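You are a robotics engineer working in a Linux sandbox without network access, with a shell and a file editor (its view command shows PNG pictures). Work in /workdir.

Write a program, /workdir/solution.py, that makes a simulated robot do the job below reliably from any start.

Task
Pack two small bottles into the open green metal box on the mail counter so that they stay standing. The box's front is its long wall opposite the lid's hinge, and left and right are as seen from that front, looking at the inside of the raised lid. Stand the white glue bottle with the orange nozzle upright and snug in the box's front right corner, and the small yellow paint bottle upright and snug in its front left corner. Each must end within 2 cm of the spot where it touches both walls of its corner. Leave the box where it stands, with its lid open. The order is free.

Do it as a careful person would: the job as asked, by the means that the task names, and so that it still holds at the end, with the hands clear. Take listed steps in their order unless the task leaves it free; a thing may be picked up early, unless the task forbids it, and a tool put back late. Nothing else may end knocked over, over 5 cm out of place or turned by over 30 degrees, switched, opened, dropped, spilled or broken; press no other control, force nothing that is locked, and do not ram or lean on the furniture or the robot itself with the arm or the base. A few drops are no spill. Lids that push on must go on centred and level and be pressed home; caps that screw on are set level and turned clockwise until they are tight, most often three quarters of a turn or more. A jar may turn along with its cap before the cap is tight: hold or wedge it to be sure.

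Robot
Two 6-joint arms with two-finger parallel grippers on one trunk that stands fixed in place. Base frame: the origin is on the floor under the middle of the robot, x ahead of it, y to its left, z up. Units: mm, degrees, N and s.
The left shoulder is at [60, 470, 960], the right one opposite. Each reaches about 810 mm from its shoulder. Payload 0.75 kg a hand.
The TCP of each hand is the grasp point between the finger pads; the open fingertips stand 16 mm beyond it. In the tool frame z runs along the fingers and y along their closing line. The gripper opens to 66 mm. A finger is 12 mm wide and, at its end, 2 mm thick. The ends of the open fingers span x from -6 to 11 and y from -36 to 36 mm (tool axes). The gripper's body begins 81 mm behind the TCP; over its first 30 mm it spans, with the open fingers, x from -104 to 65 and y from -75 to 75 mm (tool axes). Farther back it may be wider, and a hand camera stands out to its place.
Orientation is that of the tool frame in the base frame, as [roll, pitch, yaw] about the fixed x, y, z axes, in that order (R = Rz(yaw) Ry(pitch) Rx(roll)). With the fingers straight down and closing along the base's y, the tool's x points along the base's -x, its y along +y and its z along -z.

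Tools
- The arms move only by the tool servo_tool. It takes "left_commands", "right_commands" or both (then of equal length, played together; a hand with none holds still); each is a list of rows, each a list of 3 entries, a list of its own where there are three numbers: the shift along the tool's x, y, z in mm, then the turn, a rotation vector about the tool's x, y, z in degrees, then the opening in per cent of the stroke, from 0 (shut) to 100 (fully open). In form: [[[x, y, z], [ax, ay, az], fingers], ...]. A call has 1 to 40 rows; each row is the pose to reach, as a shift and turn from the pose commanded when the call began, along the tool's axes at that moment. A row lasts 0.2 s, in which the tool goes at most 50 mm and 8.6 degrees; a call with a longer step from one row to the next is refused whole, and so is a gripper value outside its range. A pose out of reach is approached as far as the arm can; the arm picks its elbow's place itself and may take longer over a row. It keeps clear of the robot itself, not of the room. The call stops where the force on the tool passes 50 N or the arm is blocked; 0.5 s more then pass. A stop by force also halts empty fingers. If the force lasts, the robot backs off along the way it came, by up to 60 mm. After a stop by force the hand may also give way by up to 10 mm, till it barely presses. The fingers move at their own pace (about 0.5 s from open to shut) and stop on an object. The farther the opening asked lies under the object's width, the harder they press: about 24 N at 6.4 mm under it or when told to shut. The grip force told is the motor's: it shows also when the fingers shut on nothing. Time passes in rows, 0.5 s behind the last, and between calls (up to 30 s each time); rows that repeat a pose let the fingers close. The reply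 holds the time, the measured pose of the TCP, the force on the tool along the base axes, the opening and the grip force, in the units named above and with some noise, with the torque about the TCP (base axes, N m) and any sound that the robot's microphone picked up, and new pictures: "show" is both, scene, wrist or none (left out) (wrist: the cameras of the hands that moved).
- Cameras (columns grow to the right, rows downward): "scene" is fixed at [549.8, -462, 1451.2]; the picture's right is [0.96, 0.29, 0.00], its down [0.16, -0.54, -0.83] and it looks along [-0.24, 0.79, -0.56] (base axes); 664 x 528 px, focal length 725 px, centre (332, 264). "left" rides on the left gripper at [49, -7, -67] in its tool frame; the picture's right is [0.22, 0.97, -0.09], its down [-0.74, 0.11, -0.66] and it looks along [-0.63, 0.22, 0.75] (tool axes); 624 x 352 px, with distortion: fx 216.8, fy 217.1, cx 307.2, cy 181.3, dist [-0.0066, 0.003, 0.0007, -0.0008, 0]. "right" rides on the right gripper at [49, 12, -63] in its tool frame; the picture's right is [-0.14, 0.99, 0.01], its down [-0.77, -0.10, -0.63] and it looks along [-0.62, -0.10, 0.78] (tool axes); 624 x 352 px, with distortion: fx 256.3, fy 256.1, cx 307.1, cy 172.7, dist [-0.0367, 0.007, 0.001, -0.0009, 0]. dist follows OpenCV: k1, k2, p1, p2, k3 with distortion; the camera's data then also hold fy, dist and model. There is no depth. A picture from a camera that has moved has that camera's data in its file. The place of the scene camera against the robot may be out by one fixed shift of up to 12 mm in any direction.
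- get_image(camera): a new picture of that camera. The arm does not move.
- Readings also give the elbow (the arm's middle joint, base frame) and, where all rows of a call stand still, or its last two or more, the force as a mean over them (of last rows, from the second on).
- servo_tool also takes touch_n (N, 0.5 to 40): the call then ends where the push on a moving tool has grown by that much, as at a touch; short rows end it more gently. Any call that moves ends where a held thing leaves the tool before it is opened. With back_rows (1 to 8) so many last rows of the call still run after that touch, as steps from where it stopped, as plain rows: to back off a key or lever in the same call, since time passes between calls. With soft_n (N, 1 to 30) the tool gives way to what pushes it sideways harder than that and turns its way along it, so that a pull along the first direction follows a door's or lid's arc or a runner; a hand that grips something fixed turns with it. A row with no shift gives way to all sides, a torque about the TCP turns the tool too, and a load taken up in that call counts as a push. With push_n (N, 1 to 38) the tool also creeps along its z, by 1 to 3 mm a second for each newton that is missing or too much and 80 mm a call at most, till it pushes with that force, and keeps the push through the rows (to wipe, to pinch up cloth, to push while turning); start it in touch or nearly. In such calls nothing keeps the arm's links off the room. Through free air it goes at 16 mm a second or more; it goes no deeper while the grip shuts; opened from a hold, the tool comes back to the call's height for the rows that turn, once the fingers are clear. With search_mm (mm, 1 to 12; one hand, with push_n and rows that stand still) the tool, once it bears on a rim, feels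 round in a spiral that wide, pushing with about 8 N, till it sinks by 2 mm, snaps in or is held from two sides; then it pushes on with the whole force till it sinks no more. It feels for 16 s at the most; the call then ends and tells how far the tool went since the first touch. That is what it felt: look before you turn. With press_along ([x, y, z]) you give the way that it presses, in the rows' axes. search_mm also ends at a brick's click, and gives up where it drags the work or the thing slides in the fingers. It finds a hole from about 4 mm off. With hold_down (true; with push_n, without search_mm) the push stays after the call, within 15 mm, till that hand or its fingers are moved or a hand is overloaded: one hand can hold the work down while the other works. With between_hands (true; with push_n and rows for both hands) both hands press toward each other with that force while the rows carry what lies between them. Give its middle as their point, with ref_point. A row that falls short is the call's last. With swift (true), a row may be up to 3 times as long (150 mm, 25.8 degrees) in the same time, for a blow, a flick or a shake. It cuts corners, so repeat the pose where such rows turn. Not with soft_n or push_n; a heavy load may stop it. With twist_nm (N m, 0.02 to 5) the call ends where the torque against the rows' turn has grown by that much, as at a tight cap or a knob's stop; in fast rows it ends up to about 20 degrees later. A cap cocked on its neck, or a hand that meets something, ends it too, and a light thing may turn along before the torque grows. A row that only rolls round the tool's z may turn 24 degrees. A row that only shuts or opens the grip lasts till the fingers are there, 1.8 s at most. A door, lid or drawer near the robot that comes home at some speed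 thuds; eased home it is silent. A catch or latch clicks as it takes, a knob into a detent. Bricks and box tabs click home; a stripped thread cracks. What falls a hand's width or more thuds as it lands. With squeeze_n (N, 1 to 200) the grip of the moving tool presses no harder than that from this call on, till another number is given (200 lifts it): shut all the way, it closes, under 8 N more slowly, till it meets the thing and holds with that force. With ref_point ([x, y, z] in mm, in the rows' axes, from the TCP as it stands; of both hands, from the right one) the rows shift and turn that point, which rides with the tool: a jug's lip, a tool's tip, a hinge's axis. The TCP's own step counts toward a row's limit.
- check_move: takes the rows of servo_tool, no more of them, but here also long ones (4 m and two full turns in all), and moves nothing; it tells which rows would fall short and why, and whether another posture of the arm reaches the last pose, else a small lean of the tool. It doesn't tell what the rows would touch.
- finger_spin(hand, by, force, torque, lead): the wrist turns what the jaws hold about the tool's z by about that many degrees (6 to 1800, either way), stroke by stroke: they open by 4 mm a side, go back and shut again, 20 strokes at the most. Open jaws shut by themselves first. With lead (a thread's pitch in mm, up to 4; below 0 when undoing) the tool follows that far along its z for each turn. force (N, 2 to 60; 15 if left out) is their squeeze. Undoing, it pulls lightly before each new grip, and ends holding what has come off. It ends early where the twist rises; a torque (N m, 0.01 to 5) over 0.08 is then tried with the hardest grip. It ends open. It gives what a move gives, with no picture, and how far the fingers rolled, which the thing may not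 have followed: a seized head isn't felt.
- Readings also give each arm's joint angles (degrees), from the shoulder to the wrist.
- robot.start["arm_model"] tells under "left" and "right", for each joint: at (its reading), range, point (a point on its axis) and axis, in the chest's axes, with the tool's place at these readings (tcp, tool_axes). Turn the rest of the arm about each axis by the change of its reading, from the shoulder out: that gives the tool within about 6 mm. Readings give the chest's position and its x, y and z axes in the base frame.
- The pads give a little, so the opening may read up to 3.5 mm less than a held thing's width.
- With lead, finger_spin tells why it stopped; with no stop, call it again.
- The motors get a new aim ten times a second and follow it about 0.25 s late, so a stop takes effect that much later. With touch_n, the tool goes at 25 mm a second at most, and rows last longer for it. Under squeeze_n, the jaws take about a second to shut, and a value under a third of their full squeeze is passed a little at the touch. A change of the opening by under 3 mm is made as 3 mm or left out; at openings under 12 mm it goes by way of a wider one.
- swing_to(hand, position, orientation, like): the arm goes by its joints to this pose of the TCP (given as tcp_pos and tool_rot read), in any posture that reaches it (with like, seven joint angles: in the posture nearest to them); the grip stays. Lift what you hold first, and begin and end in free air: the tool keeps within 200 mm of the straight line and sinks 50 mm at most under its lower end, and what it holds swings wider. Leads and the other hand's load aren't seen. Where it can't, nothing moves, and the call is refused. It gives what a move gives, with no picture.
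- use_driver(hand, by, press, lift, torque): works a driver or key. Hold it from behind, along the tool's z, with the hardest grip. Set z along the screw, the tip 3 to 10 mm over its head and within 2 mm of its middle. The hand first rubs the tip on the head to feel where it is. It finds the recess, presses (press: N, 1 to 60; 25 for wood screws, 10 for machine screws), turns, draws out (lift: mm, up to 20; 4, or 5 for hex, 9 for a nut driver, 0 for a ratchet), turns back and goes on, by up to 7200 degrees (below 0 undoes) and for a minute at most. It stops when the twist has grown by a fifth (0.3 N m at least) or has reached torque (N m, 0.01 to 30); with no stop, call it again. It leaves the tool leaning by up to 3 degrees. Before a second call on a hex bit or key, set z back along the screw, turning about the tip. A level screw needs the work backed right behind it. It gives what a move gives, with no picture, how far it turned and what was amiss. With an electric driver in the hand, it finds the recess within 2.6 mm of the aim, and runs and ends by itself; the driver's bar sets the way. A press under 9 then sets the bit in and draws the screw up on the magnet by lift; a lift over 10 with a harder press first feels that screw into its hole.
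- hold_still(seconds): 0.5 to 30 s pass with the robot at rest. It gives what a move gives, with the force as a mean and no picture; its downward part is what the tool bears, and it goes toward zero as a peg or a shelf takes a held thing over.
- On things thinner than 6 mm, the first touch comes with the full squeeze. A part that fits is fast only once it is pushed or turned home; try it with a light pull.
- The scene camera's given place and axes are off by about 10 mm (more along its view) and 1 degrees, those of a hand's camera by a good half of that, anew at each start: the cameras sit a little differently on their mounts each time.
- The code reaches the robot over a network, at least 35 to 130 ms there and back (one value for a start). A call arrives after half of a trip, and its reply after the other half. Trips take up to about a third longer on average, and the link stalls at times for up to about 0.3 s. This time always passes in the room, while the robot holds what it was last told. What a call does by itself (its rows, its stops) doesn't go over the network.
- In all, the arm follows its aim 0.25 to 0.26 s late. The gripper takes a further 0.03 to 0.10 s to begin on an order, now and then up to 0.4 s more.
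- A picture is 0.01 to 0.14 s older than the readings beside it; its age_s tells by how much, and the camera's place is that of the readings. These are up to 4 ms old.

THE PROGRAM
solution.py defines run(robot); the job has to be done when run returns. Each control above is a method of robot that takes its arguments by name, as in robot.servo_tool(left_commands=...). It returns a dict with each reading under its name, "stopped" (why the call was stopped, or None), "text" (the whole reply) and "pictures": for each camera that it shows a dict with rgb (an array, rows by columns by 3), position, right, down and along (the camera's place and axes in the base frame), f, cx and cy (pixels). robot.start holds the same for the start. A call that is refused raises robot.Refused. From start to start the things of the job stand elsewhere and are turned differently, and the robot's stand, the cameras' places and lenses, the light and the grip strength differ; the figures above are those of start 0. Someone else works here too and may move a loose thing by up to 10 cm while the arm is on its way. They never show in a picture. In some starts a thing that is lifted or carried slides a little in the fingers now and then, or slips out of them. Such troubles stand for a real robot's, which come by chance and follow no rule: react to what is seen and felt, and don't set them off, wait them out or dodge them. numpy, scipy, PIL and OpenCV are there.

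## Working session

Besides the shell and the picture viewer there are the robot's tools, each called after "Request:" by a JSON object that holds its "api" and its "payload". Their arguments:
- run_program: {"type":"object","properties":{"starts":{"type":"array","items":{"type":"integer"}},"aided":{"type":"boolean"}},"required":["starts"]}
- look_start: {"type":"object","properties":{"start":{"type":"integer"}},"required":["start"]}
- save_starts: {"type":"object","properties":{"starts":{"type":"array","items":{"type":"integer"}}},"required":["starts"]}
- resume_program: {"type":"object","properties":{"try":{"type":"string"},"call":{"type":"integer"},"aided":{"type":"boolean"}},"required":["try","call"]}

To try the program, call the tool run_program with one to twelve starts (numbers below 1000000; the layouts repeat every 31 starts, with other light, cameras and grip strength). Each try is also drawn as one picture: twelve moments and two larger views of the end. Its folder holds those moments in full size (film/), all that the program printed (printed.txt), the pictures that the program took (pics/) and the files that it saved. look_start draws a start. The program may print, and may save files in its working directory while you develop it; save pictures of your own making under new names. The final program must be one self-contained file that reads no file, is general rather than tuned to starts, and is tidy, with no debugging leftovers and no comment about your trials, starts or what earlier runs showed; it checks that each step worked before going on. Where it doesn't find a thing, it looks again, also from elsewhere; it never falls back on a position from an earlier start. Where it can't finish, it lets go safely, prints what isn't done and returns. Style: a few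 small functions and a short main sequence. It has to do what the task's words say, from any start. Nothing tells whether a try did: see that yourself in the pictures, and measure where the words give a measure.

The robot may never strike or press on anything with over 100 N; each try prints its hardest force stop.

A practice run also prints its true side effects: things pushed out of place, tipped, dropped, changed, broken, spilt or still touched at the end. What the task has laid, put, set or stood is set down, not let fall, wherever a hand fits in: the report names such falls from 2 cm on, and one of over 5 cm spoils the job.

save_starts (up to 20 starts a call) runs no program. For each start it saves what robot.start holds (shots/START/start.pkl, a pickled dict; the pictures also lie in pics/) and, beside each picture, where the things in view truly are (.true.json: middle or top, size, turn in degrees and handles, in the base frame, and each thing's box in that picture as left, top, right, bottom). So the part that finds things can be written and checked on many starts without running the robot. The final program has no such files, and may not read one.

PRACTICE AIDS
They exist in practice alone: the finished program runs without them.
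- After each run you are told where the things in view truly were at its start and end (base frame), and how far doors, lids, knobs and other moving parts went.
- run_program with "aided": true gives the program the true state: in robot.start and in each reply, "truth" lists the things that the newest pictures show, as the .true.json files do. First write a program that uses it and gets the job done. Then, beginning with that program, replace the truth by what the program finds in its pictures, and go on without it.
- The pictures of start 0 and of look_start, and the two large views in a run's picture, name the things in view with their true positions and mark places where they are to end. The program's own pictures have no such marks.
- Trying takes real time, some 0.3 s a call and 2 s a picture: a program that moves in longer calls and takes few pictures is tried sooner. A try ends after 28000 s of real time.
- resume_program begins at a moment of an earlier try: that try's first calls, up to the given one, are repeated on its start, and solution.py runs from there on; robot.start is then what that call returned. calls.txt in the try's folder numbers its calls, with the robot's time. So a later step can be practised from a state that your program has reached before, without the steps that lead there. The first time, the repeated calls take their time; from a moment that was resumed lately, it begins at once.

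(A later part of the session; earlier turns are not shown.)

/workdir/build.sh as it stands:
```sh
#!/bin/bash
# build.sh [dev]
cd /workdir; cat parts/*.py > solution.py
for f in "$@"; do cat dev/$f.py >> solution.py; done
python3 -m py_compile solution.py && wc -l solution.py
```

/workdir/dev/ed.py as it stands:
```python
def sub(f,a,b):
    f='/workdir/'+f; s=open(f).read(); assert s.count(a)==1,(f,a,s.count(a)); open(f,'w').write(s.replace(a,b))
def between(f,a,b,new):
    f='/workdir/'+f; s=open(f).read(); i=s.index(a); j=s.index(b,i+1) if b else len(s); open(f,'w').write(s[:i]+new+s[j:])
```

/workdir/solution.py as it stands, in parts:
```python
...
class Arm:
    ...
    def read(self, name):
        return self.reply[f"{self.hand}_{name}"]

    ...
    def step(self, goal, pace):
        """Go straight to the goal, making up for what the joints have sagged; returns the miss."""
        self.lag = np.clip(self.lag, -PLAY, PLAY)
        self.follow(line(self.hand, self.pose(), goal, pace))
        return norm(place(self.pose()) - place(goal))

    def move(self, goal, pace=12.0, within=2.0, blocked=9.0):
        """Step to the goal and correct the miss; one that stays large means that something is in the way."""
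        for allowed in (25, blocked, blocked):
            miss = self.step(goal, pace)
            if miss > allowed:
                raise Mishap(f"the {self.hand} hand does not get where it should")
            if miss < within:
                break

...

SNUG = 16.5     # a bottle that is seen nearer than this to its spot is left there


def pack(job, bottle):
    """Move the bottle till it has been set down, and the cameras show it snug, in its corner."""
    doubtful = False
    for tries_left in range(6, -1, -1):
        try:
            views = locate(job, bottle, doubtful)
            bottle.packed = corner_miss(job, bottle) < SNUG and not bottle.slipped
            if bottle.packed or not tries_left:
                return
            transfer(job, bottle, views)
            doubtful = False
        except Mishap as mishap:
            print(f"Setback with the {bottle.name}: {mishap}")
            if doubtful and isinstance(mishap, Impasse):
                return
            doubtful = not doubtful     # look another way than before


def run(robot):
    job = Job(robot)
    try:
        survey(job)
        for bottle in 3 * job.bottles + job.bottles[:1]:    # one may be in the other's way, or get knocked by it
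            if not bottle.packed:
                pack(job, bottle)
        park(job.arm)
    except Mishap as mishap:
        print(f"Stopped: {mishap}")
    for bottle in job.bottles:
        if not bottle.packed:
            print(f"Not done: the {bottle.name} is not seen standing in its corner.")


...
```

```bash
cd /workdir && awk '{n=substr($2,2)+0; if((n>=183&&n<=232)) print}' runs/035_start210/out.txt | cut -c1-170; awk '{n=substr($2,2)+0; if((n>=53&&n<=88)) print}' runs/035_start210/out.txt | cut -c1-170
```

```text
 251.2 c183    see paint [-57 97 4] L1 1.04 2 err[-2 3 1]tilt0
 251.2 c183    see glue  [-10 -193 27] L90 1.96 2 err[-4 -3 2]tilt89
 251.2 c183 miss glue bottle inf
 259.5 c189    see paint [-57 98 4] L1 1.41 2 err[-2 4 1]tilt0
 259.5 c189    see glue  [-10 -193 27] L90 2.45 2 err[-4 -3 2]tilt89
 259.5 c189 miss glue bottle inf
 259.5 c189 PLAN glue bottle right pad[0 0 108] tilt60 to [-52 -88 2]
 265.3 c190      mv 6 2.2 at [-173 -394 286] F [-0 -2 1]
 272.0 c191     step 30 [-0 3 -16] F [-3 -2 3]
 272.9 c192     step 30 [1 -2 -19] F [19 10 -1]
 274.1 c193      mv 6 16.7 19.5 2.3 at [-8 -320 104] F [14 7 -3]
 275.1 c194      mv 8 2.0 at [-8 -318 107] F [-1 -0 -8]
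 275.1 c196    see paint [-57 98 4] L1 1.41 2 err[-2 4 1]tilt0
 275.1 c196    see glue  [-10 -188 27] L90 1.80 2 err[-5 2 2]tilt89
 275.1 c197    see glue  [-10 -188 29] L89 1.26 1 err[-5 1 4]tilt89
 280.8 c199      mv 4 5.1 1.4 at [11 -309 53] F [-7 -2 1]
 280.8 c200    see glue  [-10 -188 28] L88 0.98 1 err[-5 2 4]tilt89
 284.7 c203      mv 1.5 2.4 4.6 4.6 at [17 -291 27] F [14 7 -5]
 284.7 c204    see glue  [-10 -187 29] L88 0.92 1 err[-6 3 6]tilt89
 287.1 c206     step 12.0 [3 2 10] F [-21 -11 -1]
 287.1 c206      mv 1.5 3.7 10.6 at [20 -289 42] F [-21 -11 -1]
 287.1 c206 MISHAP in pick_up the right hand does not get where it should
 287.1 c208    see paint [-57 98 4] L1 1.41 2 err[-2 4 1]tilt0
 287.1 c208    see glue  [-7 -188 20] L87 1.43 2 err[-5 1 -2]tilt89
 287.1 c208 miss glue bottle inf
 294.1 c212    see paint [-57 101 1] L1 1.42 2 err[-2 6 -2]tilt0
 294.1 c212    see glue  [-5 -192 28] L91 2.47 2 err[-4 -3 2]tilt89
 294.1 c212 miss glue bottle inf
 294.1 c212 PLAN glue bottle right pad[0 0 108] tilt60 to [-52 -88 2]
 299.6 c213      mv 6 0.6 at [-163 -386 276] F [15 12 9]
 306.3 c214      mv 6 5.9 at [-5 -321 100] F [-3 -0 3]
 307.3 c215      mv 8 1.6 at [-2 -319 104] F [-20 -10 -4]
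 307.3 c217    see paint [-57 101 1] L1 1.39 2 err[-2 6 -2]tilt0
 307.3 c217    see glue  [-6 -189 28] L90 2.18 2 err[-5 0 2]tilt89
 307.3 c218    see glue  [-6 -188 29] L89 1.27 1 err[-5 1 4]tilt89
 312.1 c219      mv 4 2.9 at [18 -310 52] F [-21 -10 0]
 312.1 c220    see glue  [-6 -188 28] L88 0.96 1 err[-6 1 5]tilt89
 316.2 c223      mv 1.5 3.3 7.6 2.2 at [23 -290 30] F [3 3 -7]
 316.2 c224    see glue  [-6 -187 29] L88 0.92 1 err[-6 2 6]tilt89
 317.6 c225      mv 1.5 1.1 at [22 -292 31] F [15 7 -6]
 319.9 c227   fingers 0 gap 23.1 at [21 -291 32] q [29 -30 43 29 53 83]
 322.0 c229    see glue  [-7 -187 72] L88 0.96 1 err[-5 2 5]tilt89
 322.0 c229   hold pad[0 0 108] tilt60 gap 23.1 off [-0.1 -1.1 1.5 0.6 0.1 -0.9]
 325.7 c230      mv 6 2.8 at [-18 -196 208] F [1 1 -10]
 333.2 c231     step 18 [-1 2 13] F [0 1 3]
 334.4 c232      mv 6 13.6 5.8 at [-36 -67 99] F [1 3 4]
  62.5 c53   fingers 47 gap 46.9 at [-44 -264 92] q [43 -48 62 -2 39 5]
  65.0 c56    see paint NONE 0.47 2
  65.0 c56    see glue  [-3 -204 2] L0 3.25 2 err[-3 -3 2]tilt0
  70.9 c60    see paint [-42 -264 1] L1 1.99 2 err[-4 -2 1]tilt0
  70.9 c60    see glue  [-3 -204 4] L0 3.36 2 err[-3 -3 4]tilt0
  70.9 c60 miss paint bottle 364.7
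  70.9 c60 PLAN paint bottle left pad[0 0 90] tilt40 to [-61 96 2]
  78.0 c63      mv 6 1.9 at [-280 342 278] F [7 -0 5]
  85.2 c64     step 30 [-0 3 -18] F [-10 11 -1]
  86.1 c65     step 30 [1 -2 -11] F [8 -7 -2]
  87.1 c66      mv 6 17.9 11.5 8.8 at [-88 -205 124] F [7 -9 -5]
  88.0 c67      mv 8 1.4 at [-87 -204 134] F [-2 -0 -9]
  88.0 c69    see paint [-34 -262 1] L0 1.25 2 err[4 0 1]tilt0
  88.0 c69    see glue  [-2 -199 -2] L0 2.15 2 err[-2 2 -2]tilt0
  88.0 c70    see paint [-36 -259 4] L1 1.32 1 err[1 4 4]tilt0
  94.4 c72      mv 4 6.2 2.0 at [-47 -242 117] F [-14 17 -2]
  94.4 c73    see paint [-34 -260 5] L3 1.17 1 err[3 3 4]tilt0
  98.4 c76      mv 1.5 1.9 2.6 3.4 at [-36 -258 91] F [22 -26 2]
  98.4 c77    see paint [-33 -260 4] L2 1.26 1 err[3 3 3]tilt0
 100.8 c79      mv 1.5 5.6 0.9 at [-36 -260 93] F [18 -20 -0]
 103.1 c81   fingers 0 gap 26.9 at [-37 -260 87] q [-49 -29 30 -1 49 6]
 104.5 c83    see paint [-35 -259 19] L4 1.20 1 err[3 2 3]tilt2
 104.5 c83   hold pad[1 -1 83] tilt38 gap 26.9 off [1.7 -0.2 0.3 -3.6 -0.5 0.4]
 108.3 c84      mv 6 3.0 at [-35 -259 147] F [5 -5 -7]
 113.8 c85     step 18 [-3 2 10] F [11 -8 -1]
 114.8 c86     step 18 [-4 4 9] F [-13 9 -9]
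 115.8 c87      mv 6 10.3 10.6 0.9 at [-43 15 144] F [-14 8 -8]
 118.7 c88 MISHAP FORCED DROP at [-43 15 144] toward -114 0
```

View /workdir/runs/035_start210/film.png

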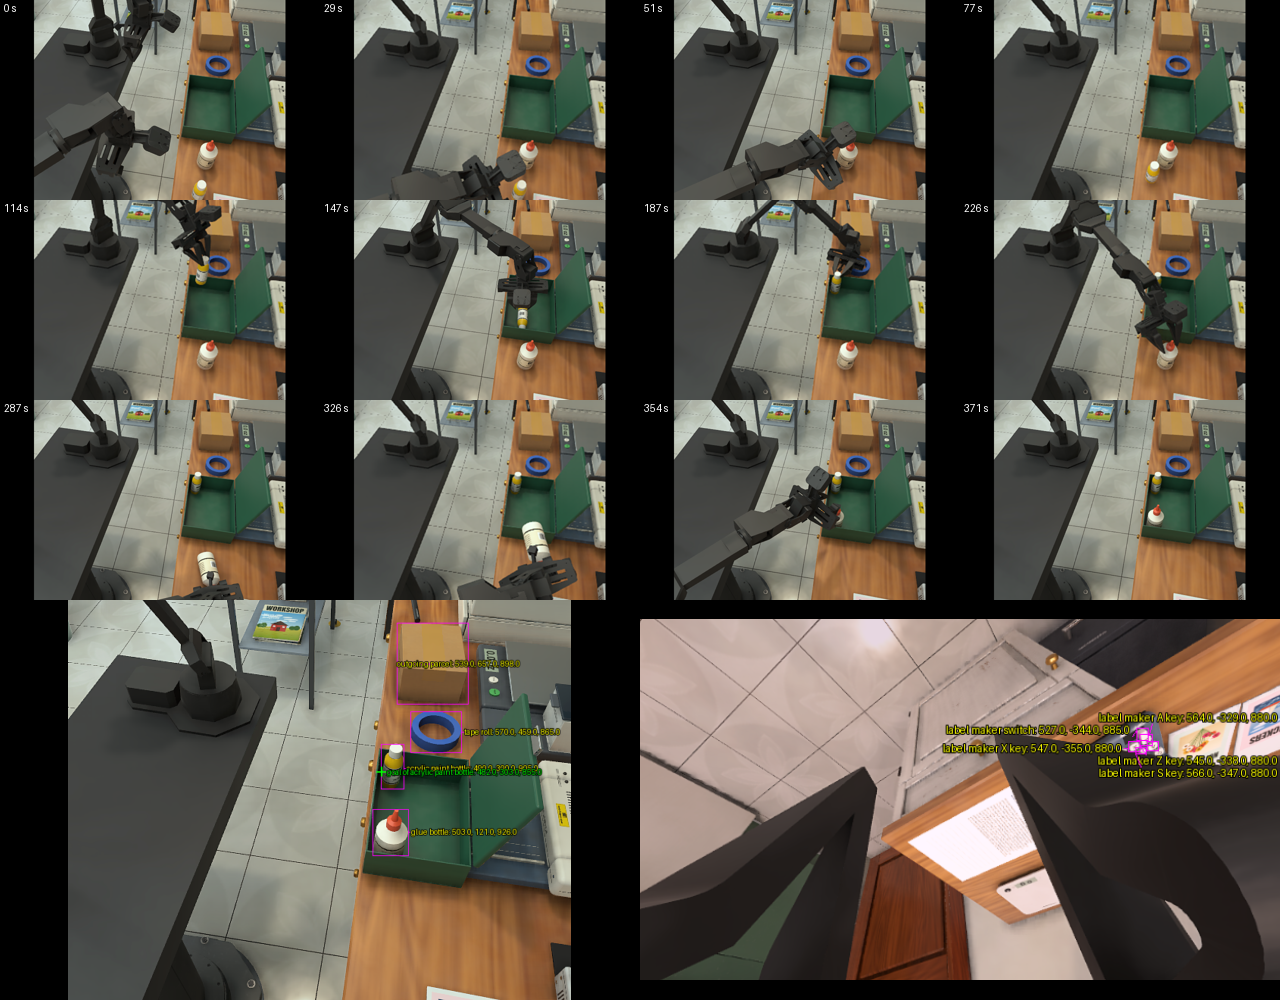

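```bash
cd /workdir && cat > dev/z.py <<'E'
from ed import *
A,B,C,D,M=['parts/'+x+'.py' for x in ('a_geom','b_vision','c_arm','d_plan','e_main')]
sub(C,'''        for allowed in (25, blocked, blocked):
            miss = self.step(goal, pace)
            if miss > allowed:
''','''        miss = 0
        for _ in range(3):
            before, miss = miss, self.step(goal, pace)
            if miss > 25 or min(before, miss) > blocked:
''')
sub(M,'def pack(job, bottle):','def pack(job, bottle, tries):')
sub(M,'range(6, -1, -1)','range(tries, -1, -1)')
sub(M,'''        for bottle in 3 * job.bottles + job.bottles[:1]:    # one may be in the other's way, or get knocked by it
            if not bottle.packed:
                pack(job, bottle)
''','''        for tries, bottle in product(ROUNDS, job.bottles):
            if not bottle.packed:
                pack(job, bottle, tries)
''')
sub(M,'''SNUG = 16.5     # a bottle that is seen nearer than this to its spot is left there
''','''SNUG = 16.5             # a bottle that is seen nearer than this to its spot is left there
ROUNDS = (6, 6, 6, 0)   # tries a bottle in each round, as one may be in the other's way; the last round only looks
''')
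E
cd dev && python3 z.py && cd .. && ./build.sh && cat > dev/tidy.py <<'E'
import ast,re,collections
s=open('/workdir/solution.py').read(); t=ast.parse(s)
print('long',[i+1 for i,l in enumerate(s.split('\n')) if len(l)>120 or l!=l.rstrip()])
loads=collections.Counter(n.id for n in ast.walk(t) if isinstance(n,ast.Name) and isinstance(n.ctx,ast.Load))+collections.Counter(n.attr for n in ast.walk(t) if isinstance(n,ast.Attribute) and isinstance(n.ctx,ast.Load))
for n in ast.walk(t):
    if isinstance(n,(ast.FunctionDef,ast.ClassDef)) and not loads[n.name] and not n.name.startswith('__'): print('unused def',n.name)
    if isinstance(n,ast.alias) and not loads[n.asname or n.name]: print('unused import',n.name)
    if isinstance(n,ast.FunctionDef):
        L={x.id for x in ast.walk(n) if isinstance(x,ast.Name) and isinstance(x.ctx,ast.Load)}
        for x in ast.walk(n):
            nm=x.id if isinstance(x,ast.Name) and isinstance(x.ctx,ast.Store) else x.arg if isinstance(x,ast.arg) else None
            if nm and nm not in L and nm!='_': print('unused',n.name,nm)
        if n.end_lineno-n.lineno>24: print('big',n.name,n.end_lineno-n.lineno)
for n in t.body:
    if isinstance(n,ast.Assign):
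        for x in ast.walk(n):
            if isinstance(x,ast.Name) and isinstance(x.ctx,ast.Store) and not loads[x.id]: print('unused const',x.id)
E
python3 dev/tidy.py; ./build.sh spy
```

```text
1108 solution.py
long []
big plan_transfer 25
1200 solution.py
```

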